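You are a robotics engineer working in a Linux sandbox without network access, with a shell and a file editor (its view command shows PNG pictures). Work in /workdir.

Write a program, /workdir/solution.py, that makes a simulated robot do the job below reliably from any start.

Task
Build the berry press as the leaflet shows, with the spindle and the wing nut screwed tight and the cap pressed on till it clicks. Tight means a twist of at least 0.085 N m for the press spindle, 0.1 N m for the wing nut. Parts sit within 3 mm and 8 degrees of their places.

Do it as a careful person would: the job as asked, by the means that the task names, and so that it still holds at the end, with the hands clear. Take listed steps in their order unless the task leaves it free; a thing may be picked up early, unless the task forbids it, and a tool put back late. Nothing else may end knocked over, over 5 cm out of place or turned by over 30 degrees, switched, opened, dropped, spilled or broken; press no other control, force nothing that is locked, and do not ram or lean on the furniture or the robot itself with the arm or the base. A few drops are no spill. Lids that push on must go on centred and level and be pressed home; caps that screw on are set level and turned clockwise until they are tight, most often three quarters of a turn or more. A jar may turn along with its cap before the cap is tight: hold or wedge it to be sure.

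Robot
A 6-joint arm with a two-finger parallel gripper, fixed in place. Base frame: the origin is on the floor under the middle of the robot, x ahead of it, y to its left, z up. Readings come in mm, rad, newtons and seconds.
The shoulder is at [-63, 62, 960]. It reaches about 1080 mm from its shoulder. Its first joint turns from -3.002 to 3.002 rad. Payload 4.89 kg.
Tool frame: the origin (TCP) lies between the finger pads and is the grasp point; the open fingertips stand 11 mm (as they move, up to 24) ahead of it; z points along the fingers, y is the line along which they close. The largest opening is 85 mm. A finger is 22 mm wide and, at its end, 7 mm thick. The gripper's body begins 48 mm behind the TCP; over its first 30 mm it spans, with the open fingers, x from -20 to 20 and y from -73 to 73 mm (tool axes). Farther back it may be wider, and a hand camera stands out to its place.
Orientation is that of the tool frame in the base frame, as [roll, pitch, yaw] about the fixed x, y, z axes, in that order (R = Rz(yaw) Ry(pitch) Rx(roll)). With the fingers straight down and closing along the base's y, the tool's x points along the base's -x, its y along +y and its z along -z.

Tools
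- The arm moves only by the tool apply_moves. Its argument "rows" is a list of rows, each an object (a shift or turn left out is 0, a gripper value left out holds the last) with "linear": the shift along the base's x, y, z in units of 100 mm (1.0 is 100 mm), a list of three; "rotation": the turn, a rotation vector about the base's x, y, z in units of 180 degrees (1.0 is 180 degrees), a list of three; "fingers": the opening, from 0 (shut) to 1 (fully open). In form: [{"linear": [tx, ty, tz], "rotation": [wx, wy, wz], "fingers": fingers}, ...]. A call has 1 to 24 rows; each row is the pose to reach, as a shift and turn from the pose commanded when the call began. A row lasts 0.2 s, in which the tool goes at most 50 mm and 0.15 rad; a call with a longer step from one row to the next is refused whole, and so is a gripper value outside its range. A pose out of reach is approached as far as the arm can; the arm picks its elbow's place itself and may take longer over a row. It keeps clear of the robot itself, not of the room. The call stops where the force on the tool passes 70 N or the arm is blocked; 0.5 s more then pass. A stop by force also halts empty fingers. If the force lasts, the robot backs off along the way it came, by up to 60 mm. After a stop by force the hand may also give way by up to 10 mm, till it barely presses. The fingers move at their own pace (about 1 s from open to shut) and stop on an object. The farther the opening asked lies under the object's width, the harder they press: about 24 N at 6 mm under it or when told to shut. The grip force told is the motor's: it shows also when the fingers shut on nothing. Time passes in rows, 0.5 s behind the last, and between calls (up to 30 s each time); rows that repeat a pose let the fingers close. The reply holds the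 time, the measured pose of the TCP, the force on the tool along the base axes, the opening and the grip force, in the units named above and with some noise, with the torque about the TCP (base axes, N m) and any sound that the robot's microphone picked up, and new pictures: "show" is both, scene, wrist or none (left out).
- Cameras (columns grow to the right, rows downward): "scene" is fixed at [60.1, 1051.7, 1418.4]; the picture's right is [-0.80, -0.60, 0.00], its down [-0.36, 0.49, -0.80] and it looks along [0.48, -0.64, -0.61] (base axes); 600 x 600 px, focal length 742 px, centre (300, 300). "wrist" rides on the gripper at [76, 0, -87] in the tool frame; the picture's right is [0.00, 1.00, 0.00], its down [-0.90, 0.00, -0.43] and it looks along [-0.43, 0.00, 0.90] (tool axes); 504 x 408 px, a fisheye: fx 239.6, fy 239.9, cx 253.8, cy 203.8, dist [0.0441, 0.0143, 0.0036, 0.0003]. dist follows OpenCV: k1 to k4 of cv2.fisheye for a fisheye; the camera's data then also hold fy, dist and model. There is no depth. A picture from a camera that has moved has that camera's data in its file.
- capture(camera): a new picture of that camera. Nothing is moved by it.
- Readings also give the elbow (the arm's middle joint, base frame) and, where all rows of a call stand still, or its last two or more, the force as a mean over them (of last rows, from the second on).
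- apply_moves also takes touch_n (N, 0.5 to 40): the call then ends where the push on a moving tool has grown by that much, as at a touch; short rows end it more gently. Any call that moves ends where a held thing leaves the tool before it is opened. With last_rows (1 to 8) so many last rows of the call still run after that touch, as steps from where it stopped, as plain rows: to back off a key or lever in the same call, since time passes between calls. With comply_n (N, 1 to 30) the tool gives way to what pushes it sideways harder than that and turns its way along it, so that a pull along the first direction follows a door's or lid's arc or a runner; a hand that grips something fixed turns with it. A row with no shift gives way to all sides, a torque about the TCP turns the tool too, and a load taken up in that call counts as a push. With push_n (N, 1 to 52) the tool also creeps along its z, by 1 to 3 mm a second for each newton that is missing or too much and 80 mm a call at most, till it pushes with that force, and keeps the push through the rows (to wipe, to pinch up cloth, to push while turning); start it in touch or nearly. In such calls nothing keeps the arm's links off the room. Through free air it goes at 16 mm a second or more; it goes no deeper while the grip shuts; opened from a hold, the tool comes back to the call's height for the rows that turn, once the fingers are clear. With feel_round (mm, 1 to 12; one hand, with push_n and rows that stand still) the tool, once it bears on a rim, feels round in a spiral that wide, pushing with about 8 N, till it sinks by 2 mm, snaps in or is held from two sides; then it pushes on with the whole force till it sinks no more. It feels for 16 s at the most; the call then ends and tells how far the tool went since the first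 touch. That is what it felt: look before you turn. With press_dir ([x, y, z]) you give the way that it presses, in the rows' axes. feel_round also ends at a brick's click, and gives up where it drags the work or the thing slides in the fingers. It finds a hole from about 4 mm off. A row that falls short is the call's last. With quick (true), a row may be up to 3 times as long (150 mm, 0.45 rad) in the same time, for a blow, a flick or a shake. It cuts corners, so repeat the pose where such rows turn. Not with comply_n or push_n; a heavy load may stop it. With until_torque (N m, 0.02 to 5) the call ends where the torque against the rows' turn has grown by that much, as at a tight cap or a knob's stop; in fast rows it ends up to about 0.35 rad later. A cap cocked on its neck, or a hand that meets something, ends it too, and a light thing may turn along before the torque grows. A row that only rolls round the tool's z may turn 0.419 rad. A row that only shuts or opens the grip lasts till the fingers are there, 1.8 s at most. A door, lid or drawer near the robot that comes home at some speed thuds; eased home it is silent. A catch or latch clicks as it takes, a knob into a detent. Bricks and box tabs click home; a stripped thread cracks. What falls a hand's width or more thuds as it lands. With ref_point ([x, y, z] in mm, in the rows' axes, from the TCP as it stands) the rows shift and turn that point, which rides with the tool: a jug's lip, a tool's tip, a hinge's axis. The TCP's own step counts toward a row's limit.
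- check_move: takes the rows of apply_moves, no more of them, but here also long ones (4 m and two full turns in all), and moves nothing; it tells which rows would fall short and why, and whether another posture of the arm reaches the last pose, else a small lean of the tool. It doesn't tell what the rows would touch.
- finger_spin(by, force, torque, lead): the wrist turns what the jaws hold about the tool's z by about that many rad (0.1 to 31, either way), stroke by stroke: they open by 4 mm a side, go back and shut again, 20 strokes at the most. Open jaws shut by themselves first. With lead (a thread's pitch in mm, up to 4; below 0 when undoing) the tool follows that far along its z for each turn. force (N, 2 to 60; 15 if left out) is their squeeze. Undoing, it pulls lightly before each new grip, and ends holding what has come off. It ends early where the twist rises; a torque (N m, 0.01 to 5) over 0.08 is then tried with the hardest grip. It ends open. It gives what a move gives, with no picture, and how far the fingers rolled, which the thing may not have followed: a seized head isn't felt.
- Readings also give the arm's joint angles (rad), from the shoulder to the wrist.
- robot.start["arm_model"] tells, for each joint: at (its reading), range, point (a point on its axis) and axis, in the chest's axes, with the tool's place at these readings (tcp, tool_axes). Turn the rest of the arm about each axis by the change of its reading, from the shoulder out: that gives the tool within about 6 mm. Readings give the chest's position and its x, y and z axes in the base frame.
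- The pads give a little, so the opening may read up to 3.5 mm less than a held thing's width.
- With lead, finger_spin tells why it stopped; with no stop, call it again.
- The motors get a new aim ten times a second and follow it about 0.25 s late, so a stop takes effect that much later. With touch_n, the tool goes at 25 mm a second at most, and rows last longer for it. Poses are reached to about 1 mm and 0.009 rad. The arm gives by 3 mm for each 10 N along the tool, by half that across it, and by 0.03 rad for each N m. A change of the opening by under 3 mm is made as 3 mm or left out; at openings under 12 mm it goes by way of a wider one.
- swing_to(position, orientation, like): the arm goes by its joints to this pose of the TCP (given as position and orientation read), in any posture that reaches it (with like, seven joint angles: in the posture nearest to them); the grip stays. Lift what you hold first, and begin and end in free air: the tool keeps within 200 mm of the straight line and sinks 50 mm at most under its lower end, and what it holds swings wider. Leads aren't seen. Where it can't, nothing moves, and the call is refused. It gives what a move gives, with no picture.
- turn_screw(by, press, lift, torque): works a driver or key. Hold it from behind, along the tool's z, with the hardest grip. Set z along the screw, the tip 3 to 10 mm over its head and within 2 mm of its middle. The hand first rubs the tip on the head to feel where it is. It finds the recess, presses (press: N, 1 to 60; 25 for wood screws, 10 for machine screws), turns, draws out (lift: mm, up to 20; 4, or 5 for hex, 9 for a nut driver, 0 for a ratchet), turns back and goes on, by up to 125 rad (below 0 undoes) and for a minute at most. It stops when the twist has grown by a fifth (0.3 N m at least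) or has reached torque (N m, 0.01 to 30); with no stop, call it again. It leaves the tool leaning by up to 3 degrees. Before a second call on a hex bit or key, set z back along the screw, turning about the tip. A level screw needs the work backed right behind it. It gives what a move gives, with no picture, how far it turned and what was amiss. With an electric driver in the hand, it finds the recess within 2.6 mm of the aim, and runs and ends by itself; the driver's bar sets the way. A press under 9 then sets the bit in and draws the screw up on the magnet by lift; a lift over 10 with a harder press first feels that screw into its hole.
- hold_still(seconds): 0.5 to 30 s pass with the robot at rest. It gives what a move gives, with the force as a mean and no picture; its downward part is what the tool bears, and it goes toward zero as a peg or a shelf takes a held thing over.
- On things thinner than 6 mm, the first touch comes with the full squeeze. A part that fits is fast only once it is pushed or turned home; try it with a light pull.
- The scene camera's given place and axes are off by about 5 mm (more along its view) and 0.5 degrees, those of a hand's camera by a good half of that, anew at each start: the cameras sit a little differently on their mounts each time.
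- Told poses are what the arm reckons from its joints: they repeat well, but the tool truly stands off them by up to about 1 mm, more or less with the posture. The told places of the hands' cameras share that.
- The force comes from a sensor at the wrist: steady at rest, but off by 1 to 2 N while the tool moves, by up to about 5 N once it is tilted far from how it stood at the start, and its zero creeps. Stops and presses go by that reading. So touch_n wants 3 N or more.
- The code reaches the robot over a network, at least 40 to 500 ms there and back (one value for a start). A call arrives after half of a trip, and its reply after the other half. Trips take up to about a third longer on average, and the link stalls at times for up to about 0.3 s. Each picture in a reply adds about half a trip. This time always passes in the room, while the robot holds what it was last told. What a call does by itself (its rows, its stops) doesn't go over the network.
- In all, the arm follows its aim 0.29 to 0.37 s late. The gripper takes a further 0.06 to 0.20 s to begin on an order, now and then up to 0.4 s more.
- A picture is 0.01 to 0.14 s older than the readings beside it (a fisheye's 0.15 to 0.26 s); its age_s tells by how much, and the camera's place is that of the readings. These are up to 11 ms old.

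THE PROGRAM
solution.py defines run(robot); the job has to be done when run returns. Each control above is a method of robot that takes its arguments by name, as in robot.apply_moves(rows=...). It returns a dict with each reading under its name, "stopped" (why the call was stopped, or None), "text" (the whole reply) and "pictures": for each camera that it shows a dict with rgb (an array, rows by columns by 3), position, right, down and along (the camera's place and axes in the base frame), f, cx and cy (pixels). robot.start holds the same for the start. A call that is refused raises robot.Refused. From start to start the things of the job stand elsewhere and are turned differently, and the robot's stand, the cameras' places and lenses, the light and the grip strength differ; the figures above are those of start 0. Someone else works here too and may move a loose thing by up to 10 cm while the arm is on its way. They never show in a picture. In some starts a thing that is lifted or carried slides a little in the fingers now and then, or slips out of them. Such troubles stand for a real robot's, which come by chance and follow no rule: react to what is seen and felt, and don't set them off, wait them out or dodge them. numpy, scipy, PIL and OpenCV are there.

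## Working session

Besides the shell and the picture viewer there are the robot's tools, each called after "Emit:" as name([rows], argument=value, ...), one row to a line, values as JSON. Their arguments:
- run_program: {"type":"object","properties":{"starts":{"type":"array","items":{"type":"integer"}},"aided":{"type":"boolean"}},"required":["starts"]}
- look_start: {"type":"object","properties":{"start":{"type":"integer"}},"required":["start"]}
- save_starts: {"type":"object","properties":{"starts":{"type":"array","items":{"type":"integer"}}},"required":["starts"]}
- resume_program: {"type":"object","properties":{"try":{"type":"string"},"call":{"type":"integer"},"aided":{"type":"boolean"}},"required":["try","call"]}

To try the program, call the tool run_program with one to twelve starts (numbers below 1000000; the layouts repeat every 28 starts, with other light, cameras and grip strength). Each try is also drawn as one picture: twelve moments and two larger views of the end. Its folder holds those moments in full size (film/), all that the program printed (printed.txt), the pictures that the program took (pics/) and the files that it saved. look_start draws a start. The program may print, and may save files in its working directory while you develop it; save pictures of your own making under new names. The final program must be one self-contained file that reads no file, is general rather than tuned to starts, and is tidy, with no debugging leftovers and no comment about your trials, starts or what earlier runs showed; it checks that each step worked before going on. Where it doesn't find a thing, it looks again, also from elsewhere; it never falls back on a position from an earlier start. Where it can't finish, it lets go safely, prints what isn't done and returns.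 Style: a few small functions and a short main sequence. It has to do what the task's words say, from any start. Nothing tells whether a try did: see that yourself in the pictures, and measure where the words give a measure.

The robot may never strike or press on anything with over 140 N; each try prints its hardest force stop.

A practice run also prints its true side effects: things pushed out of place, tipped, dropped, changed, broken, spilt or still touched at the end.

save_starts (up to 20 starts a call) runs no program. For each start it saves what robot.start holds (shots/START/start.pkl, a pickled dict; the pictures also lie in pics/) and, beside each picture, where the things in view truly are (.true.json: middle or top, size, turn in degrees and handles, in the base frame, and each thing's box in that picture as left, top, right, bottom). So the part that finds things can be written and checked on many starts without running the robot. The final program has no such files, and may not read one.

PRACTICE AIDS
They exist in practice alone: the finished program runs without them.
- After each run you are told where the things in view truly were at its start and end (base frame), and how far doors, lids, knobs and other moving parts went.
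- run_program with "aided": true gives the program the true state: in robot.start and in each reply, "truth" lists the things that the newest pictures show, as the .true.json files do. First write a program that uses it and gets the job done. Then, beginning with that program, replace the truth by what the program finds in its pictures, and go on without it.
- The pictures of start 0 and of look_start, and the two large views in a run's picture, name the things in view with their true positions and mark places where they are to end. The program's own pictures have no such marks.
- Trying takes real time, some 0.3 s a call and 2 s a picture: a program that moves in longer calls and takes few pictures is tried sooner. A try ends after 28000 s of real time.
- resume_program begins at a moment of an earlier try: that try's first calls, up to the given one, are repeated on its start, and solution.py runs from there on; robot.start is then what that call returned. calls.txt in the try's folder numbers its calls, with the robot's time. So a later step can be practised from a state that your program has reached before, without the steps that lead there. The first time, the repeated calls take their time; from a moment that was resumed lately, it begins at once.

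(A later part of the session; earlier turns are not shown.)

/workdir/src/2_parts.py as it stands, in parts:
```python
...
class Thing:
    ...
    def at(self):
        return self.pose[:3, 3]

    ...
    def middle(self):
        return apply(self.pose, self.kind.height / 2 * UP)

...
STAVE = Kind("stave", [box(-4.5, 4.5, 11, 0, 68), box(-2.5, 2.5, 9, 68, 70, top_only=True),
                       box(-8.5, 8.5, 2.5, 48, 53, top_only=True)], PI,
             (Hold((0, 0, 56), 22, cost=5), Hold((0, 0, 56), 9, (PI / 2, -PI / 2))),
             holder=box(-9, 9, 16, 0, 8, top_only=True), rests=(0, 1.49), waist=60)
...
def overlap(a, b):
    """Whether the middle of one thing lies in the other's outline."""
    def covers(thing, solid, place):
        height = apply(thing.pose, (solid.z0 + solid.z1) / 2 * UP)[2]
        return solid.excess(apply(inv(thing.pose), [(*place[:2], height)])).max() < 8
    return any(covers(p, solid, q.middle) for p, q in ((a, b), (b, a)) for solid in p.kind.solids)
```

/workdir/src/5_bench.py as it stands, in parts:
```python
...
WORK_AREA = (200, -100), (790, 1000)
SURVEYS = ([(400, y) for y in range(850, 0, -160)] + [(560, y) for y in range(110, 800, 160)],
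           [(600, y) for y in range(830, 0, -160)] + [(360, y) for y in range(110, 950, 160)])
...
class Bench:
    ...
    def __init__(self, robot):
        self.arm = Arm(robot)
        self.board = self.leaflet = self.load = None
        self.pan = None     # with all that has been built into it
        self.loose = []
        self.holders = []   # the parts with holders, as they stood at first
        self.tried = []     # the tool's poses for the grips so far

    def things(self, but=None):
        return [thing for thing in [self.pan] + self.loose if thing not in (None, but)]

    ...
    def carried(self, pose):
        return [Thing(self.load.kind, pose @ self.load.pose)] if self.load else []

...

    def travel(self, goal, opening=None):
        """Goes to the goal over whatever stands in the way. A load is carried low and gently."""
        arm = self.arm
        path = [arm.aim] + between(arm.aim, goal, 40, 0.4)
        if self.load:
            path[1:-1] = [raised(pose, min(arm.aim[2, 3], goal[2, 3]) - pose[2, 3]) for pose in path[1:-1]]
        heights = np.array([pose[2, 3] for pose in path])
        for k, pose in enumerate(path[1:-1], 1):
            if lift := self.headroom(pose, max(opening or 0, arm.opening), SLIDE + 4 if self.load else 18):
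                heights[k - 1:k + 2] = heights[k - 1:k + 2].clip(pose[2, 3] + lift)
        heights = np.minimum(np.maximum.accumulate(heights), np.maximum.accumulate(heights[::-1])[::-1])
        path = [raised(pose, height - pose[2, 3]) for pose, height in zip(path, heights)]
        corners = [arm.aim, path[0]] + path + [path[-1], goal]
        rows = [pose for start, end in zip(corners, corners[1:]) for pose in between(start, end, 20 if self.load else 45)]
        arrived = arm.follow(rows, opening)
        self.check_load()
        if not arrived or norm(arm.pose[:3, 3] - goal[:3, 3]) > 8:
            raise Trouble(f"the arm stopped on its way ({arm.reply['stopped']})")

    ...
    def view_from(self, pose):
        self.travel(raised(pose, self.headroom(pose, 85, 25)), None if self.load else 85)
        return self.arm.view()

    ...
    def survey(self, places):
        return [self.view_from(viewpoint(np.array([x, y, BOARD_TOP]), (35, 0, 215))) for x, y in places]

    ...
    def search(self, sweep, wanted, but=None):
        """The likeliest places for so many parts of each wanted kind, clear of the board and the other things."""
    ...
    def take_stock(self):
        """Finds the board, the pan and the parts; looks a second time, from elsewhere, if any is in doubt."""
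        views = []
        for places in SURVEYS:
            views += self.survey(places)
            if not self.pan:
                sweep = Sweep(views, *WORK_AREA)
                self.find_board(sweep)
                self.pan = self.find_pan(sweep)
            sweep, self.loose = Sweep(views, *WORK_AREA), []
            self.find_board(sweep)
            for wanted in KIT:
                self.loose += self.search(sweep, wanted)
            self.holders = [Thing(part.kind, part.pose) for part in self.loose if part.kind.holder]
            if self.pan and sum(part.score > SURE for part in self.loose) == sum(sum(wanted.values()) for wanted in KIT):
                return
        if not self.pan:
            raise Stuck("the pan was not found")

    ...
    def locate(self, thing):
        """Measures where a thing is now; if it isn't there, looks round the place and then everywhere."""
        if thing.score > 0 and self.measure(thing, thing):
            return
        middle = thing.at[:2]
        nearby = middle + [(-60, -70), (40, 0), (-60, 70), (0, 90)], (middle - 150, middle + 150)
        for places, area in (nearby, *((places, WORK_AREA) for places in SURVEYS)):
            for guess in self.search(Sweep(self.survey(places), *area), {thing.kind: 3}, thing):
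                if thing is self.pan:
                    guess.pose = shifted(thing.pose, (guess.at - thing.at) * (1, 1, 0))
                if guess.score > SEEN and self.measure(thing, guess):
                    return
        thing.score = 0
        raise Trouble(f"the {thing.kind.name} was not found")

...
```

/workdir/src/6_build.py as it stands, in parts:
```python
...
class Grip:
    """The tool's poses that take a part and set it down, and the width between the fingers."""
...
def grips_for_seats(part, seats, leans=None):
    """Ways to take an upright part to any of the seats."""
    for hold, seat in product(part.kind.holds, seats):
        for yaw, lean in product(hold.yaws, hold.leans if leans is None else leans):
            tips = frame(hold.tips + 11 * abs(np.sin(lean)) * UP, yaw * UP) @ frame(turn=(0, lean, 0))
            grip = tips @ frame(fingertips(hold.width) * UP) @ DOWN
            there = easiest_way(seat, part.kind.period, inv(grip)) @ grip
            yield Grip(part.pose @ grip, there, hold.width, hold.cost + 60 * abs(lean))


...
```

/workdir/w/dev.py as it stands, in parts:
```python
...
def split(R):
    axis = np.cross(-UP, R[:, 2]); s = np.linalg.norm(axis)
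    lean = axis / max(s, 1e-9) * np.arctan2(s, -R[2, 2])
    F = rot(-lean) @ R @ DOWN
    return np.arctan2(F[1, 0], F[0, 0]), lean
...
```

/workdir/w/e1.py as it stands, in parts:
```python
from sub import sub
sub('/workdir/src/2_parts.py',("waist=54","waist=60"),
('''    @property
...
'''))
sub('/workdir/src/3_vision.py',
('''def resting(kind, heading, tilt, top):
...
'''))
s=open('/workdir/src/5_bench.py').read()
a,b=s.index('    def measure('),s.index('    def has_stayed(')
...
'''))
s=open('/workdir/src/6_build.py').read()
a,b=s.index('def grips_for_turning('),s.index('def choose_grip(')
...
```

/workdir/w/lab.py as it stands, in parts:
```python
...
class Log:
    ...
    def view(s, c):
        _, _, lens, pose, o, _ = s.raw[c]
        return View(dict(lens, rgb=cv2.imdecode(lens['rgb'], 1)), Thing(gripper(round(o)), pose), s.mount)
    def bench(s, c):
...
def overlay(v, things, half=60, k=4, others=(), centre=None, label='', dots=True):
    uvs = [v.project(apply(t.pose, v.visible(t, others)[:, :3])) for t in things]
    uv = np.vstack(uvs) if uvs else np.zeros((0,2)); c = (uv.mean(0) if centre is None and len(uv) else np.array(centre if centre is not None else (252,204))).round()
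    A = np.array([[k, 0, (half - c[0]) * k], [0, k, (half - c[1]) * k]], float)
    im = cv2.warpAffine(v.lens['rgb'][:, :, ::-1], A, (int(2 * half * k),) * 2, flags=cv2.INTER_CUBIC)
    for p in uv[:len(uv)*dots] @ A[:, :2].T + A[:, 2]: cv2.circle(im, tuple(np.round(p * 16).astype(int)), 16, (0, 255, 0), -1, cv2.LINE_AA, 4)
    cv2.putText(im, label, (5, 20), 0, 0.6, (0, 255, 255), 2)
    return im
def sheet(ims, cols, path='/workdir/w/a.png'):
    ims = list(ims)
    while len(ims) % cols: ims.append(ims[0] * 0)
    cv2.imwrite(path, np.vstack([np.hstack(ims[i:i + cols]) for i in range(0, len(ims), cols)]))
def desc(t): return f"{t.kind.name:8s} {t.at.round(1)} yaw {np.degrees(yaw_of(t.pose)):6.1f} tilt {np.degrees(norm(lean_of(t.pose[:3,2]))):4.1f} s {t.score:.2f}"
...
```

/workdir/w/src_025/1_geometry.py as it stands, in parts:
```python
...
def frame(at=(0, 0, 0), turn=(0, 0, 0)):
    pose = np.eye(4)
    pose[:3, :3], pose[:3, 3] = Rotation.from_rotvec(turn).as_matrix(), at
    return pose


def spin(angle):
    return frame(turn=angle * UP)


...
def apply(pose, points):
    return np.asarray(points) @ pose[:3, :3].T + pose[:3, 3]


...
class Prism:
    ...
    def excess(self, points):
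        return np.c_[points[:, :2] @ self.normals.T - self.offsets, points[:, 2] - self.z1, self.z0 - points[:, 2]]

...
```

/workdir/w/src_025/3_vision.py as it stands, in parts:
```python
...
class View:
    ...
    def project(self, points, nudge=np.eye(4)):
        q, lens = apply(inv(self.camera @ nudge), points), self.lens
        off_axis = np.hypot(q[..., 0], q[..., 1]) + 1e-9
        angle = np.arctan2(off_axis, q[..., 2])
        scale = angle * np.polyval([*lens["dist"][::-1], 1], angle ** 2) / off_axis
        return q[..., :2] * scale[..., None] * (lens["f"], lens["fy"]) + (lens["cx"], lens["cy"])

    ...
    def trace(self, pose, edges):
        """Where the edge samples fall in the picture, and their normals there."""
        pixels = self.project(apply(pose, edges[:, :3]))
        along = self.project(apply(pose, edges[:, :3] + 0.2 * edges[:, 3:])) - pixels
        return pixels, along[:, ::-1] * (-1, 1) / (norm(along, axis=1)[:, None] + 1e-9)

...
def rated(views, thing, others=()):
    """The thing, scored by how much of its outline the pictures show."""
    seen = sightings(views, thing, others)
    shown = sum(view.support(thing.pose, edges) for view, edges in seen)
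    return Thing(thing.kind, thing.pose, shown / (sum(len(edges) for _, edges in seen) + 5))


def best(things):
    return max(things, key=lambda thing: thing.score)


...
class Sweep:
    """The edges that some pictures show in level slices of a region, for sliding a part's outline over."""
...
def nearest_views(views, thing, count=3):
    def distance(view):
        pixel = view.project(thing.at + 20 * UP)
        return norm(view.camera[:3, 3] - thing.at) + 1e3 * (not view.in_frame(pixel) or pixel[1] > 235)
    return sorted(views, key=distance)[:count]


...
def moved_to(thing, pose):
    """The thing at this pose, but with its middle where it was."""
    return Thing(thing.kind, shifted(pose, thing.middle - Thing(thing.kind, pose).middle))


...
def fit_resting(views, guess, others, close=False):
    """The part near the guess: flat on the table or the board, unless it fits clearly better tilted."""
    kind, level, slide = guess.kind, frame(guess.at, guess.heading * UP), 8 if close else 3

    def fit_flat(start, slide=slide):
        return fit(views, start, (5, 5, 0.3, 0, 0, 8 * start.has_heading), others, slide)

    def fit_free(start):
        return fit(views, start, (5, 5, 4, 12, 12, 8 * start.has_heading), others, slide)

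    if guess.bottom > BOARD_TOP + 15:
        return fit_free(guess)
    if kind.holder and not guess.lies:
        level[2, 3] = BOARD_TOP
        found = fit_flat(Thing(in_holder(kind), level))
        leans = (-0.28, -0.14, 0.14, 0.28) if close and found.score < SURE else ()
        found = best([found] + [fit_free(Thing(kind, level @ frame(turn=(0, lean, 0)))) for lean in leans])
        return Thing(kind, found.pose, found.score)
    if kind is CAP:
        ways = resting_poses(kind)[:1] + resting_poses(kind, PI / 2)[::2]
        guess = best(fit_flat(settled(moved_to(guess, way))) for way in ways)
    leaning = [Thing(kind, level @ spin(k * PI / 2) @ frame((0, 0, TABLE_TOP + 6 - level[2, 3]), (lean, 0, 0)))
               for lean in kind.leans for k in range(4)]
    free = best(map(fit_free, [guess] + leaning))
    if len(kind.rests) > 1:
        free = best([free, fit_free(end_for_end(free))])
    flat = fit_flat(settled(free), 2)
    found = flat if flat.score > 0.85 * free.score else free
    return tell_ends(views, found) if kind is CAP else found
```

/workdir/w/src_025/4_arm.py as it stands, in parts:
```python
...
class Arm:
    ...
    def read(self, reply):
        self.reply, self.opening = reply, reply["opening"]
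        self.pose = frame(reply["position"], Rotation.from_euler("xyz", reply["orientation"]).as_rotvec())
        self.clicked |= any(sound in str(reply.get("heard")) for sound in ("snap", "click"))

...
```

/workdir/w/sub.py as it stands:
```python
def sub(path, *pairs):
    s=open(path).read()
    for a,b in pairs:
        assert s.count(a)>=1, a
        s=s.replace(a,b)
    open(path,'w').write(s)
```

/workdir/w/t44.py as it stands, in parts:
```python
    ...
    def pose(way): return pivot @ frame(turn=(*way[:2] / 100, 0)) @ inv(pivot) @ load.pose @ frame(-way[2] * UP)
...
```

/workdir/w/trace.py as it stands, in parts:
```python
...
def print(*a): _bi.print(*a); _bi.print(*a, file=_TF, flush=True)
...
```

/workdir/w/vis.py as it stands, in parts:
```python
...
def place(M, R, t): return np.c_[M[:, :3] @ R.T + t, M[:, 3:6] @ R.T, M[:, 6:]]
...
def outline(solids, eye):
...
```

```bash
cd /workdir/w; cat > t47.py <<'EOF'
exec(open('/workdir/w/lab.py').read())
import re
for r in ('026_start24','026_start14','026_start12'):
    L=Log(r); T=open(f'/workdir/runs/{r}/trace.txt').read().split('\n')
    for i,l in enumerate(T):
        if 'arm stopped' in l:
            c0=max(int(m.group(1)) for x in T[:i] if (m:=re.match(r'\[.* c(\d+)\]',x)))
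            for c in L.calls:
                t=L.calls[c][4]['text']
                if c0<c<c0+45 and ('short' in t or 'reach' in t): print(r,c,L.calls[c][4]['position'],np.round(L.calls[c][4]['orientation'],1),[x[:200] for x in t.split('\n') if 'short' in x or 'reach' in x])
ims=[]
for r,c in (('026_start24',63),('026_start24',273),('026_start14',75)):
    L=Log(r); ids=[i for i in L.ids if i<=c][-2:]; b=L.bench(ids[-1])
    tr=[t for t in b.truth if 'stave' in t['name'] and t['tilt']>10]; print([(t['centre'],t['yaw'],t['tilt']) for t in tr])
    for i in ids:
        v=L.view(i); ims.append(overlay(v,[],half=62,k=4,label=f'{r} {i}',centre=v.project(np.array(tr[0]['centre'],float)) if tr else (252,150)))
sheet(ims[::2]+ims[1::2],3)
EOF
python3 t47.py | cut -c1-330 | head -20
```

```text
026_start24 847 [291.8, 70.0, 831.9] [3.1 0.  2.8] ["out of reach, approached as far as the arm can: row 4 (row 4: the arm would meet the robot's body; short by 15.0 mm and 0.0 rad)"]
026_start14 156 [241.2, 170.7, 823.9] [ 3.1 -0.  -3. ] ["out of reach, approached as far as the arm can: row 4 (row 4: the arm would meet the robot's body; short by 27.0 mm and 0.0 rad)"]
026_start14 387 [243.8, 174.2, 819.6] [ 3.1 -0.  -2.9] ["out of reach, approached as far as the arm can: row 5 (row 5: the arm would meet the robot's body; short by 33.0 mm and 0.0 rad)"]
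026_start14 1123 [246.5, 169.0, 821.3] [ 3.1  0.  -2.9] ["out of reach, approached as far as the arm can: row 5 (row 5: the arm would meet the robot's body; short by 26.0 mm and 0.0 rad)"]
026_start14 1286 [243.7, 173.9, 818.8] [-3.1  0.  -2.9] ["out of reach, approached as far as the arm can: row 5 (row 5: the arm would meet the robot's body; short by 33.0 mm and 0.0 rad)"]
026_start12 839 [630.9, 736.9, 799.2] [ 3.1 -0.   1.9] ['out of reach, approached as far as the arm can: row 18 (row 18: joint 3 at its end (1 is at the shoulder); short by 4.0 mm and 0.14 rad)']
[([463.0, 872.0, 759.0], -83.0, 90)]
[([463.0, 872.0, 759.0], -83.0, 90)]
[([456.0, 816.0, 764.0], -97.0, 107)]
```

View /workdir/w/a.png

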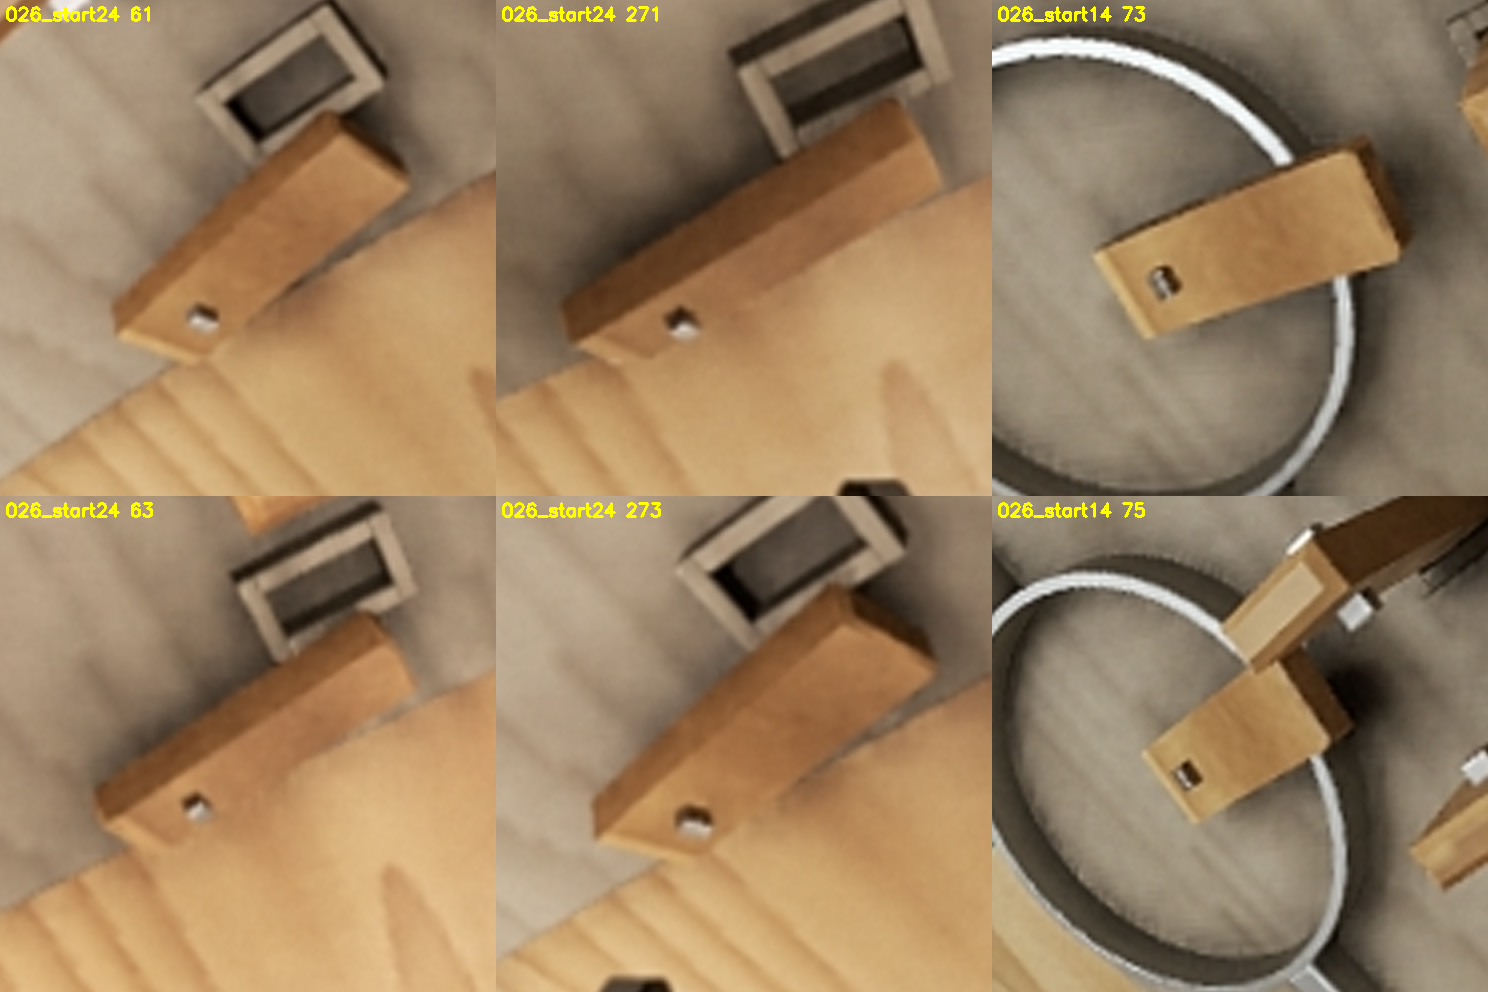

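```bash
cd /workdir; echo == 9; sed -n '/FAULT/,$p' runs/026_start9/trace.txt | grep -v "call apply_moves {'push" | cut -c1-128 | head -44; echo == 12; grep -B14 -A8 -m1 'not at its seat' runs/026_start12/trace.txt | grep -v "call apply_moves {'push" | cut -c1-128
```

```text
== 9
[ 122.6 c43] FAULT drop False stave at [430. 882. 860.]
[ 125.8 c44]    call apply_moves {} stopped: None heard: thud [425.9, 853.4, 942.2] F [-0.1, 0.0, 0.1] T [-0.02, 0.01, 0.01] o 4
Trying again: the stave slipped out of the fingers.
[ 138.2 c51] measure False stave [429.9 897.3 755.8] yaw 89.5 tilt 7.7 s 0.12 d[-3.6  4.6  5.7] r[ 0.2 -7.8 -0. ] []
[ 161.0 c63] measure True stave [430.7 900.9 774.5] yaw -96.4 tilt 101.1 s 0.56 d[ 1.6 -2.1 -1.2] r[-0.4 -0.6  0.1] [0.53, 0.55]
[ 161.0 c63]   truth [466.0, 897.0, 767.0] yaw 180.0 tilt 100 mine [464.8 897.5 767.8]
[ 167.6 c67] measure True stave [374.3 900.8 750.2] yaw 90.1 tilt 0.0 s 0.51 d[-0.   0.2  0.1] r[ 0.  0. -0.] [0.57, 0.38]
[ 167.6 c67]   grip w 22 yaw 90 lean 23 gap 10.0 | yaw 102 lean 23 gap 10.0 | cost 29 0 0
[ 171.9 c69]   stayed stave True d[-0.1 -0.   0. ] r[0.  0.  0.2] s 0.58
[ 175.4 c70]   feel 0.4  [-0.6  0.4] F [0.1, 0.1, 0.5] o 36.3
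[ 185.3 c74]   stayed pan True d[0.4 0.3 0. ] r[0. 0. 0.] s 0.70
[ 187.6 c75]   load stave d[ 0.4 -1.   0.8] tilt 0
[ 190.6 c76]   feel 3.0 touch [0.  0.4] F [-0.2, -0.1, 0.3] o 21.9
[ 201.8 c82]   SITS stave True d[-0.3  0.  -0.3] r[ 0.3  0.1 -0.1] s 0.37
[ 208.7 c86] measure True stave [434.4 856.1 750.2] yaw 89.7 tilt 0.0 s 0.41 d[0.2 0.2 0.2] r[0.  0.  0.3] [0.44, 0.32]
[ 208.7 c86]   grip w 22 yaw 90 lean 23 gap 10.0 | yaw -6 lean 23 gap 10.0 | cost 29 1 0
[ 213.3 c88]   stayed stave True d[-0.2  0.3  0. ] r[0.  0.  0.2] s 0.49
[ 216.7 c89]   feel -0.4  [-0.2 -0.3] F [-0.2, 0.1, 0.4] o 36.3
[ 228.2 c94]   stayed pan True d[-0.   0.4  0. ] r[ 0.   0.  -0.1] s 0.50
[ 230.5 c95]   load stave d[-0.1 -0.1  0. ] tilt 1
[ 235.7 c96]   feel 16.6 touch [-0.1  0.1] F [-0.1, 1.0, -0.2] o 21.9
[ 239.9 c98]   feel 16.1 touch [-0.2 -0.1] F [0.0, 1.6, -1.0] o 21.9
[ 270.3 c105]   SITS stave True d[ 0.3  0.5 -0.1] r[-0.1  0.3  0.9] s 0.49
[ 277.5 c109] measure True stave [374.3 856.  750.1] yaw 90.0 tilt 0.0 s 0.45 d[0.3 0.2 0.1] r[ 0.   0.  -0.7] [0.34, 0.39]
[ 277.5 c109]   grip w 22 yaw 90 lean 11 gap 10.0 | yaw 66 lean 11 gap 10.0 | cost 17 1 0
[ 281.6 c111]   stayed stave True d[-0.2  0.   0. ] r[ 0.  0. -0.] s 0.53
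[ 285.1 c112]   feel 0.2  [0.2 0.2] F [0.2, 0.2, 0.3] o 36.3
[ 288.7 c114] FAULT drop False stave at [372. 804. 860.]
[ 292.5 c115]    call apply_moves {} stopped: None heard: thud [371.8, 782.4, 940.9] F [-0.2, 0.5, -0.2] T [-0.07, -0.02, 0.0] o
Trying again: the stave slipped out of the fingers.
[ 304.7 c122] measure True stave [375.2 858.3 752.9] yaw 91.9 tilt 15.4 s 0.31 d[ 2.3 -0.9  2.8] r[ -1.7 -15.4   1.7] [0.27, 0.3
[ 304.7 c122]   grip w 22 yaw 92 lean 15 gap 10.0 | yaw 66 lean 0 gap 10.0 | cost 5 1 0
[ 309.4 c124]   stayed stave True d[-0.3 -0.1  0.1] r[-0.1  0.  -0.2] s 0.35
[ 313.0 c125]   feel 0.2  [ 0.  -0.4] F [-0.3, -0.2, 0.0] o 35.7
[ 325.0 c130]   stayed pan True d[-0.3  0.3  0. ] r[0.  0.  0.1] s 0.44
[ 327.2 c131]   load stave d[-3.9 -8.9  2. ] tilt 15
[ 332.9 c132]   feel 9.1 touch [0.  0.3] F [-0.2, 0.2, -0.8] o 21.9
[ 346.1 c139]   SITS stave False d[ 0.9 -0.2 -5.1] r[ 0.8  1.1 -2. ] s 0.15
Trying again: the stave is not at its seat.
[ 356.4 c145] measure True stave [434.4 810.9 750.1] yaw 89.5 tilt 0.0 s 0.44 d[0.1 0.  0.3] r[ 0.   0.  -1.1] [0.33, 0.42]
[ 356.4 c145]   grip w 22 yaw 89 lean 11 gap 10.0 | yaw 66 lean 11 gap 5.6 | cost 17 1 0
[ 361.0 c147]   stayed stave True d[0.2 0.4 0. ] r[0.  0.  1.2] s 0.49
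[ 364.4 c148]   feel -0.3  [-0.2  0.2] F [-0.1, 0.0, -0.1] o 36.0
[ 375.9 c153]   stayed pan True d[-0.3 -0.   0. ] r[ 0.  0. -0.] s 0.41
== 12
[ 421.7 c246]   grip w 22 yaw 90 lean 1 gap 10.0 | yaw 54 lean 23 gap 8.1 | cost 29 1 0
[ 425.5 c248]   stayed stave True d[ 0.7 -0.   0.3] r[-0.5  0.   1.2] s 0.25
[ 427.9 c249]   feel -0.0  [0.  0.4] F [-0.1, -0.2, -0.3] o 36.4
[ 436.2 c253]   stayed pan True d[0.1 0.3 0. ] r[ 0.  0. -0.] s 0.52
[ 437.5 c254]   load stave d[1.2 2.2 0.5] tilt 6
[ 442.2 c255]   feel 18.4 touch [0.5 0.4] F [-0.5, -0.5, -0.3] o 22.0
[ 445.6 c257]   feel 17.5 touch [0.2 0.2] F [-0.9, -0.5, -0.6] o 22.0
[ 464.0 c259]   feel 13.3 touch [0.1 0. ] F [-0.4, -0.3, 0.0] o 22.0
[ 467.3 c261]   feel 13.1 touch [-0.1  0.2] F [-0.2, 0.0, 0.4] o 22.0
[ 493.1 c268]   SITS stave False d[-0.3  0.7 -6.1] r[ 0.6 -0.   3.1] s 0.03
Trying again: the stave is not at its seat.
[ 500.0 c274] measure True stave [475.9 709.8 750. ] yaw 90.8 tilt 0.0 s 0.32 d[ 0.1 -0.5  0.1] r[0.  0.  1.5] [0.19, 0.4]
[ 500.0 c274]   truth [491.0, 694.0, 760.0] yaw 94.0 tilt 92 mine [475.9 709.8 785. ]
[ 500.0 c274]   grip w 9 yaw 1 lean 0 gap 10.0 | yaw -36 lean 0 gap 10.0 | cost 0 1 0
[ 504.4 c276]   stayed stave True d[ 0.4 -0.3  0. ] r[0.  0.  0.6] s 0.27
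[ 507.1 c277]   feel 0.2  [0.6 0.1] F [-0.2, -0.3, -0.1] o 23.6
[ 515.4 c281]   stayed pan True d[-0.5  0.1  0. ] r[0.  0.  0.2] s 0.39
[ 516.6 c282]   load stave d[-0.8  0.   0.5] tilt 1
[ 520.9 c283]   feel 27.3 touch [0.2 0.1] F [0.4, 0.0, 0.0] o 8.8
```

```bash
cd /workdir/w; cat > t47.py <<'EOF'
exec(open('/workdir/w/lab.py').read())
ims=[]
L=Log('026_start9')
for c in (122,124,130):
    b=L.bench(c); v=L.view(c); print(c,[(t['centre'],t['yaw'],t['tilt']) for t in b.truth if 'stave' in t['name'] and t['centre'][1]>790])
    t=b.carried(b.arm.pose) or [min(L.bench(124).loose,key=lambda t:norm(t.at-(375,858,752)))]
    ims.append(overlay(v,t,half=62,k=4,label=f'{c}'))
L=Log('026_start12')
for c in ([i for i in L.ids if i<248][-1],248,253):
    b=L.bench(c); v=L.view(c); part=L.bench(253).load; 
    t=b.carried(b.arm.pose) or [min(L.bench(248).loose,key=lambda t:norm(t.at[:2]-part.taken_at[:2,3]))]
    print(c,desc(t[0]),[(x['centre'],x['yaw'],x['tilt']) for x in b.truth if 'stave' in x['name'] and norm(x['centre']-t[0].middle)<40])
    ims.append(overlay(v,t,half=62,k=4,label=f'{c}'))
sheet(ims,3)
EOF
python3 t47.py | cut -c1-330 | head -20
```

```text
122 [([374.0, 839.0, 785.0], 2.0, 0), ([375.0, 810.0, 785.0], 0.0, 0), ([466.0, 897.0, 767.0], 180.0, 100), ([435.0, 810.0, 785.0], 0.0, 0)]
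124 [([374.0, 839.0, 785.0], 2.0, 0), ([375.0, 810.0, 785.0], 0.0, 0), ([466.0, 897.0, 767.0], 180.0, 100), ([435.0, 810.0, 785.0], 0.0, 0)]
130 [([375.0, 810.0, 785.0], 0.0, 0), ([466.0, 897.0, 767.0], 180.0, 100), ([435.0, 810.0, 785.0], 0.0, 0)]
246 stave    [535.4 705.2 750.5] yaw   90.1 tilt 22.5 s 1.00 [([535.0, 720.0, 784.0], 0.0, 20)]
248 stave    [535.4 705.2 750.5] yaw   90.1 tilt 22.5 s 1.00 [([535.0, 720.0, 784.0], 0.0, 20)]
253 stave    [643.7 508.8 857.5] yaw   54.1 tilt  0.2 s 1.00 [([645.0, 511.0, 893.0], -36.0, 6)]
```

View /workdir/w/a.png

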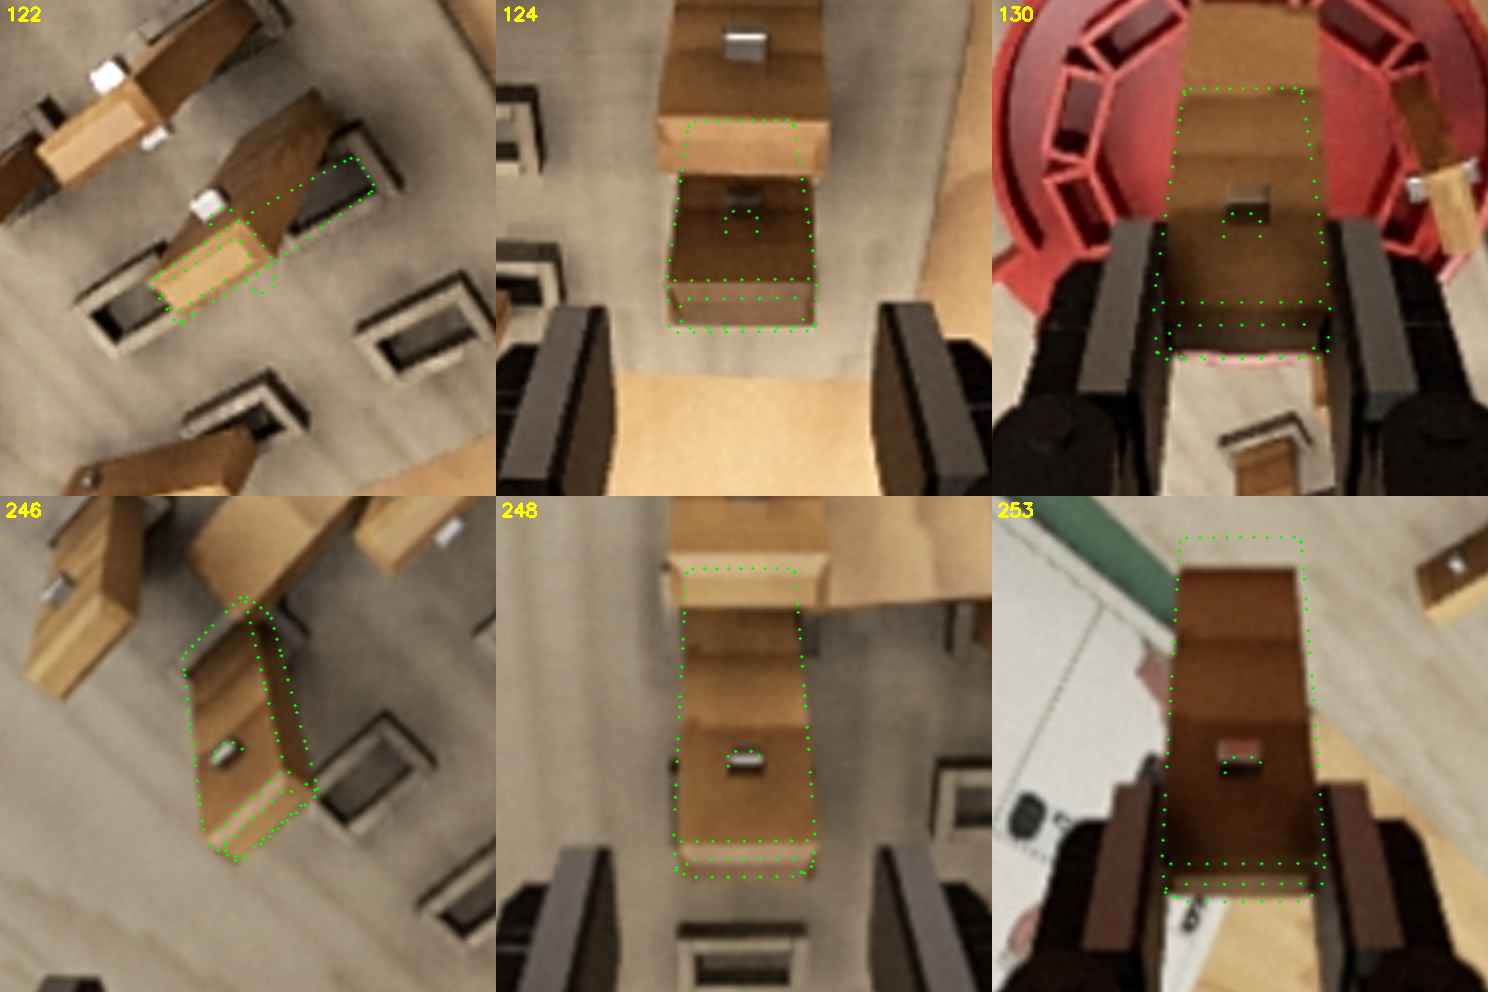

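```bash
cd /workdir/w; python3 - <<'EOF'
from sub import sub
sub('/workdir/src/2_parts.py',
("return solid.excess(apply(inv(thing.pose), [(*place[:2], height)])).max() < 8","return solid.distance(apply(inv(thing.pose), [(*place[:2], height)])) < 8"),
('"""Whether the middle of one thing lies in the other\'s outline."""','"""Whether the middle of one thing lies on the other, as seen from above."""'))
sub('/workdir/src/3_vision.py',
('''        found = best([found] + [fit_free(Thing(kind, level @ frame(turn=(0, lean, 0)))) for lean in leans])
        return Thing(kind, found.pose, found.score)
''','''        leaning = [fit_free(Thing(kind, level @ frame(turn=(0, lean, 0)))) for lean in leans]
        beside = [fit_flat(Thing(kind, level @ frame((lean * kind.height, 0, 0)))) for lean in leans]
        found = best([found] + leaning + beside)
        return Thing(kind, found.pose, found.score)
    if kind.holder:     # fallen, it may lie across something, or be rolled over by its stud
        for axis, turns in (level[:3, 1], (-0.25, 0, 0.25)), (guess.pose[:3, 2], (-0.6, 0, 0.6, 1.5)):
            guess = best(fit_free(moved_to(guess, frame(turn=turn * axis) @ guess.pose)) for turn in turns)
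'''))
sub('/workdir/src/5_bench.py',
("def travel(self, goal, opening=None):","def travel(self, goal, opening=None, near_enough=8):"),
("goal[:3, 3]) > 8:","goal[:3, 3]) > near_enough:"),
("None if self.load else 85)","None if self.load else 85, 80)"))
sub('/workdir/src/6_build.py',
('''            yield Grip(part.pose @ grip, there, hold.width, hold.cost + 60 * abs(lean))
''','''            swing = abs((part.pose @ tips @ frame(turn=(0, -lean, 0)))[2, 0]) if part.kind.holder else 0
            yield Grip(part.pose @ grip, there, hold.width, hold.cost + 60 * abs(lean) + 400 * swing)
'''))
EOF
python3 - <<'EOF'
from sub import sub
sub('/workdir/src/6_build.py',
('''            swing = abs((part.pose @ tips @ frame(turn=(0, -lean, 0)))[2, 0]) if part.kind.holder else 0
''','''            swing = abs((part.pose @ spin(yaw))[2, 0]) if part.kind.holder else 0
'''),
('''    """Ways to take an upright part to any of the seats."""''','''    """Ways to take an upright part to any of the seats. A tall one that leans is best taken so that it can't swing."""'''))
EOF
cat > t48.py <<'EOF'
exec(open('/workdir/w/lab.py').read())
import re
# for each drop: rerun the local search and the close measure offline
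for r in sys.argv[1:]:
    L=Log(r); T=open(f'/workdir/runs/{r}/trace.txt').read().split('\n')
    for i,l in enumerate(T):
        if 'slipped' not in l: continue
        nxt=next((x for x in T[i:] if 'measure' in x),None)
        if not nxt or 'stave' not in nxt: continue
        c=int(re.match(r'\[.* c(\d+)\]',nxt).group(1)); b=L.bench(c); ids=[k for k in L.ids if k<=c][-2:]
        thing=b.loose[-1]; tr=[(t['centre'],t['yaw'],t['tilt']) for k in [c]+[k for k in L.ids if k>c][:4] for t in L.bench(k).truth if 'stave' in t['name'] and (t['tilt']>5 or norm(t['centre'][:2]-thing.at[:2])<25)]
        print(r,c,'truth',sorted(set(map(str,tr)))[:3]); t0=time.time()
        f=fit_resting([L.view(k) for k in ids],thing,b.things(thing),True); print('    close',desc(f),f.middle.round())
        if 'False' in nxt:
            vs=[L.view(k) for k in L.ids if k>c][:4]; m=thing.at[:2]
            for g in b.search(Sweep(vs,m-150,m+150),{STAVE:3},thing): print('    cand ',desc(g),g.middle.round())
            print('    ',round(time.time()-t0),'s',flush=True)
EOF
(python3 t48.py 026_start24 026_start14 026_start9  > o1 2>&1 & python3 t48.py 026_start12 026_start27  > o2 2>&1; wait); cat o1 o2 | cut -c1-190
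```

```text
026_start24 51 truth ['([463.0, 872.0, 759.0], -83.0, 90)']
    close stave    [434.5 849.4 749.9] yaw   89.4 tilt  0.0 s 0.18 [435. 849. 785.]
    cand  stave    [427.3 867.2 758.7] yaw  -16.5 tilt 94.0 s 0.32 [462. 872. 756.]
    cand  stave    [327.4 781.  761. ] yaw  178.3 tilt 90.1 s 0.25 [327. 746. 761.]
    cand  stave    [326.5 814.1 757.2] yaw -178.9 tilt 87.9 s 0.14 [327. 849. 759.]
     14 s
026_start12 51 truth ['([617.0, 625.0, 761.0], 176.0, 90)']
    close stave    [531.3 803.3 748.8] yaw   88.4 tilt 20.0 s 0.11 [532. 791. 782.]
    cand  stave    [427.5 689.5 754.8] yaw  179.4 tilt 84.2 s 0.17 [428. 724. 758.]
    cand  stave    [427.7 769.  754.9] yaw  179.1 tilt 76.1 s 0.12 [428. 803. 763.]
    cand  stave    [422.2 663.  750. ] yaw    0.4 tilt  0.0 s 0.08 [422. 663. 785.]
     19 s
026_start12 150 truth ['([472.0, 655.0, 785.0], -1.0, 20)', '([491.0, 694.0, 760.0], 94.0, 92)', '([535.0, 675.0, 784.0], 0.0, 19)']
    close stave    [475.6 754.9 750.1] yaw   89.7 tilt  0.0 s 0.17 [476. 755. 785.]
    cand  stave    [420.6 609.7 744.6] yaw   90.0 tilt 85.4 s 0.34 [421. 645. 747.]
    cand  stave    [386.7 684.  769.3] yaw  178.8 tilt 89.8 s 0.27 [387. 649. 769.]
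    cand  stave    [427.9 762.1 755.8] yaw -177.7 tilt 79.4 s 0.15 [429. 796. 762.]
     60 s
026_start12 332 truth ['([491.0, 694.0, 760.0], 94.0, 91)', '([501.0, 623.0, 762.0], 32.0, 90)', '([617.0, 625.0, 761.0], 175.0, 90)']
    close stave    [471.5 667.3 750. ] yaw   93.7 tilt  0.0 s 0.11 [472. 667. 785.]
    cand  stave    [482.5 651.3 762.1] yaw  -57.4 tilt 91.5 s 0.54 [501. 622. 761.]
    cand  stave    [458.6 690.4 754.7] yaw    1.8 tilt 85.4 s 0.36 [493. 692. 758.]
    cand  stave    [421.3 748.1 744.6] yaw  -90.0 tilt 85.4 s 0.24 [421. 713. 747.]
     16 s
026_start12 484 truth ['([491.0, 694.0, 760.0], 94.0, 91)', '([501.0, 623.0, 762.0], 32.0, 90)', '([618.0, 633.0, 757.0], 143.0, 85)']
    close stave    [598.4 606.  760.1] yaw -125.8 tilt 96.5 s 0.47 [619. 634. 756.]
    cand  stave    [598.9 605.3 760.9] yaw   42.2 tilt 97.7 s 0.46 [620. 633. 756.]
    cand  stave    [535.5 619.3 750. ] yaw   91.2 tilt  0.0 s 0.14 [536. 619. 785.]
    cand  stave    [535.7 664.3 750. ] yaw   90.1 tilt  0.0 s 0.13 [536. 664. 785.]
     17 s
026_start12 796 truth ['([549.0, 715.0, 762.0], 35.0, 90)', '([660.0, 532.0, 806.0], -36.0, 29)']
    close stave    [478.1 685.  753.4] yaw    3.8 tilt 92.4 s 0.08 [513. 688. 752.]
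    cand  stave    [571.3 687.4 757.5] yaw  110.1 tilt 87.8 s 0.46 [551. 716. 759.]
    cand  stave    [437.5 642.7 759.8] yaw  170.6 tilt 90.2 s 0.16 [438. 608. 760.]
    cand  stave    [429.2 685.3 775.3] yaw  174.6 tilt 88.7 s 0.15 [429. 720. 776.]
     12 s
026_start27 50 truth ['([526.0, 643.0, 759.0], 100.0, 90)', '([534.0, 610.0, 784.0], 0.0, 20)']
    close stave    [530.5 795.3 758.1] yaw   89.7 tilt  8.6 s 0.11 [530. 790. 793.]
    cand  stave    [420.8 749.6 754.6] yaw  -89.6 tilt 85.4 s 0.25 [421. 715. 757.]
    cand  stave    [613.2 833.  767.5] yaw  169.8 tilt 78.3 s 0.23 [612. 867. 775.]
    cand  stave    [427.7 764.9 762.4] yaw  178.8 tilt 86.8 s 0.15 [428. 800. 764.]
     11 s
026_start27 198 truth ['([472.0, 576.0, 757.0], 138.0, 85)', '([526.0, 643.0, 759.0], 100.0, 90)', '([534.0, 610.0, 784.0], 0.0, 20)']
    close stave    [476.2 733.6 750. ] yaw   90.4 tilt  0.0 s 0.17 [476. 734. 785.]
    cand  stave    [420.1 679.7 744.6] yaw  -89.9 tilt 85.4 s 0.40 [420. 645. 747.]
    cand  stave    [386.9 666.1 774.4] yaw  177.6 tilt 114.0 s 0.23 [386. 634. 760.]
    cand  stave    [428.3 760.9 763.4] yaw -176.4 tilt 85.0 s 0.13 [428. 796. 766.]
     10 s
026_start27 321 truth ['([472.0, 576.0, 757.0], 138.0, 85)', '([475.0, 664.0, 785.0], 0.0, 0)', '([526.0, 643.0, 759.0], 99.0, 90)']
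    close stave    [474.9 664.6 750. ] yaw   90.1 tilt  0.0 s 0.33 [475. 665. 785.]
```

```bash
cd /workdir/w; python3 - <<'EOF'
from sub import sub
sub('/workdir/src/5_bench.py',
("        self.tried = []     # the tool's poses for the grips so far\n","        self.tried = []     # the tool's poses for the grips so far\n        self.views = []     # the pictures of the bench as it was at first\n"),
('''        views = []
        for places in SURVEYS:
            views += self.survey(places)
            if not self.pan:
                sweep = Sweep(views, *WORK_AREA)''','''        for places in SURVEYS:
            self.views += self.survey(places)
            if not self.pan:
                sweep = Sweep(self.views, *WORK_AREA)'''),
("sweep, self.loose = Sweep(views, *WORK_AREA), []","sweep, self.loose = Sweep(self.views, *WORK_AREA), []"),
('''{thing.kind: 3}, thing):
''','''{thing.kind: 4}, thing):
                if guess.lies and not overlap(guess, thing):    # what was there from the first is something else
                    guess.score -= 1.5 * max(rated(nearest_views(self.views, guess), guess).score, 0)
'''))
sub('t48.py',("nxt=next((x for x in T[i:] if 'measure' in x),None)","nxt=next((x for x in T[i:] if 'measure' in x),None); first=[L.view(k) for k in L.ids[:11]]"),
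("{STAVE:3},thing): print('    cand ',desc(g),g.middle.round())","{STAVE:4},thing): print('    cand ',desc(g),g.middle.round(),'old %.2f'%rated(nearest_views(first,g),g).score)"),
("thing=b.loose[-1]; tr=","thing=min((t for t in b.loose if t.kind is STAVE),key=lambda t:norm(t.at-np.array(re.search(r'stave \\[(.*?)\\]',nxt).group(1).split(),float))); tr="),
("for t in L.bench(k).truth if","for t in L.bench(k).truth or [] if"))
EOF
(python3 t48.py 026_start24 026_start14 026_start9  > o1 2>&1 & python3 t48.py 026_start12 026_start27  > o2 2>&1; wait); cat o1 | cut -c1-190; grep cand o2 | cut -c1-120
```

```text
026_start24 51 truth ['([463.0, 872.0, 759.0], -83.0, 90)']
    close stave    [434.5 849.4 749.9] yaw   89.4 tilt  0.0 s 0.18 [435. 849. 785.]
    cand  stave    [427.3 867.2 758.7] yaw  -16.5 tilt 94.0 s 0.32 [462. 872. 756.] old -0.01
    cand  stave    [327.4 781.  761. ] yaw  178.3 tilt 90.1 s 0.25 [327. 746. 761.] old 0.06
    cand  stave    [294.5 783.7 768.5] yaw -175.2 tilt 95.0 s 0.16 [294. 749. 765.] old -0.07
    cand  stave    [291.7 785.5 766.3] yaw -175.6 tilt 85.4 s 0.14 [293. 820. 769.] old -0.00
     83 s
    cand  stave    [427.5 689.5 754.8] yaw  179.4 tilt 84.2 s 0.17 [428. 724. 758.] old -0.02
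    cand  stave    [427.7 769.  754.9] yaw  179.1 tilt 76.1 s 0.12 [428. 803. 763.] old 0.09
    cand  stave    [422.2 663.  750. ] yaw    0.4 tilt  0.0 s 0.08 [422. 663. 785.] old -0.09
    cand  stave    [604.8 908.1 781.2] yaw -144.7 tilt 94.1 s 0.08 [603. 873. 779.] old 0.03
    cand  stave    [420.6 609.7 744.6] yaw   90.0 tilt 85.4 s 0.34 [421. 645. 747.] old 0.10
    cand  stave    [386.7 684.  769.3] yaw  178.8 tilt 89.8 s 0.27 [387. 649. 769.] old 0.04
    cand  stave    [427.9 762.1 755.8] yaw -177.7 tilt 79.4 s 0.15 [429. 796. 762.] old 0.04
    cand  stave    [428.8 678.6 764. ] yaw -176.0 tilt 90.6 s 0.14 [429. 714. 764.] old 0.04
    cand  stave    [482.5 651.3 762.1] yaw  -57.4 tilt 91.5 s 0.54 [501. 622. 761.] old 0.01
    cand  stave    [458.6 690.4 754.7] yaw    1.8 tilt 85.4 s 0.36 [493. 692. 758.] old -0.03
    cand  stave    [421.3 748.1 744.6] yaw  -90.0 tilt 85.4 s 0.24 [421. 713. 747.] old 0.05
    cand  stave    [425.  627.5 763.5] yaw -171.3 tilt 90.5 s 0.21 [425. 593. 763.] old -0.00
    cand  stave    [598.9 605.3 760.9] yaw   42.2 tilt 97.7 s 0.46 [620. 633. 756.] old -0.02
    cand  stave    [535.5 619.3 750. ] yaw   91.2 tilt  0.0 s 0.14 [536. 619. 785.] old 0.33
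    cand  stave    [535.7 664.3 750. ] yaw   90.1 tilt  0.0 s 0.13 [536. 664. 785.] old 0.33
    cand  stave    [592.7 683.1 754.6] yaw  178.3 tilt 85.4 s 0.10 [558. 684. 757.] old -0.04
    cand  stave    [571.3 687.4 757.5] yaw  110.1 tilt 87.8 s 0.46 [551. 716. 759.] old -0.02
    cand  stave    [385.2 597.8 777.6] yaw  179.8 tilt 108.8 s 0.18 [386. 565. 766.] old 0.14
    cand  stave    [437.5 642.7 759.8] yaw  170.6 tilt 90.2 s 0.16 [438. 608. 760.] old -0.01
    cand  stave    [429.2 685.3 775.3] yaw  174.6 tilt 88.7 s 0.15 [429. 720. 776.] old -0.01
    cand  stave    [420.8 749.6 754.6] yaw  -89.6 tilt 85.4 s 0.25 [421. 715. 757.] old -0.03
    cand  stave    [613.2 833.  767.5] yaw  169.8 tilt 78.3 s 0.23 [612. 867. 775.] old 0.04
    cand  stave    [427.7 764.9 762.4] yaw  178.8 tilt 86.8 s 0.15 [428. 800. 764.] old 0.09
    cand  stave    [420.5 664.  750. ] yaw    0.1 tilt  0.0 s 0.14 [420. 664. 785.] old -0.12
    cand  stave    [420.1 679.7 744.6] yaw  -89.9 tilt 85.4 s 0.40 [420. 645. 747.] old 0.10
    cand  stave    [386.9 666.1 774.4] yaw  177.6 tilt 114.0 s 0.23 [386. 634. 760.] old 0.08
    cand  stave    [386.7 662.2 771.4] yaw  178.8 tilt 85.5 s 0.22 [387. 697. 774.] old -0.00
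    cand  stave    [428.3 760.9 763.4] yaw -176.4 tilt 85.0 s 0.13 [428. 796. 766.] old 0.03
```

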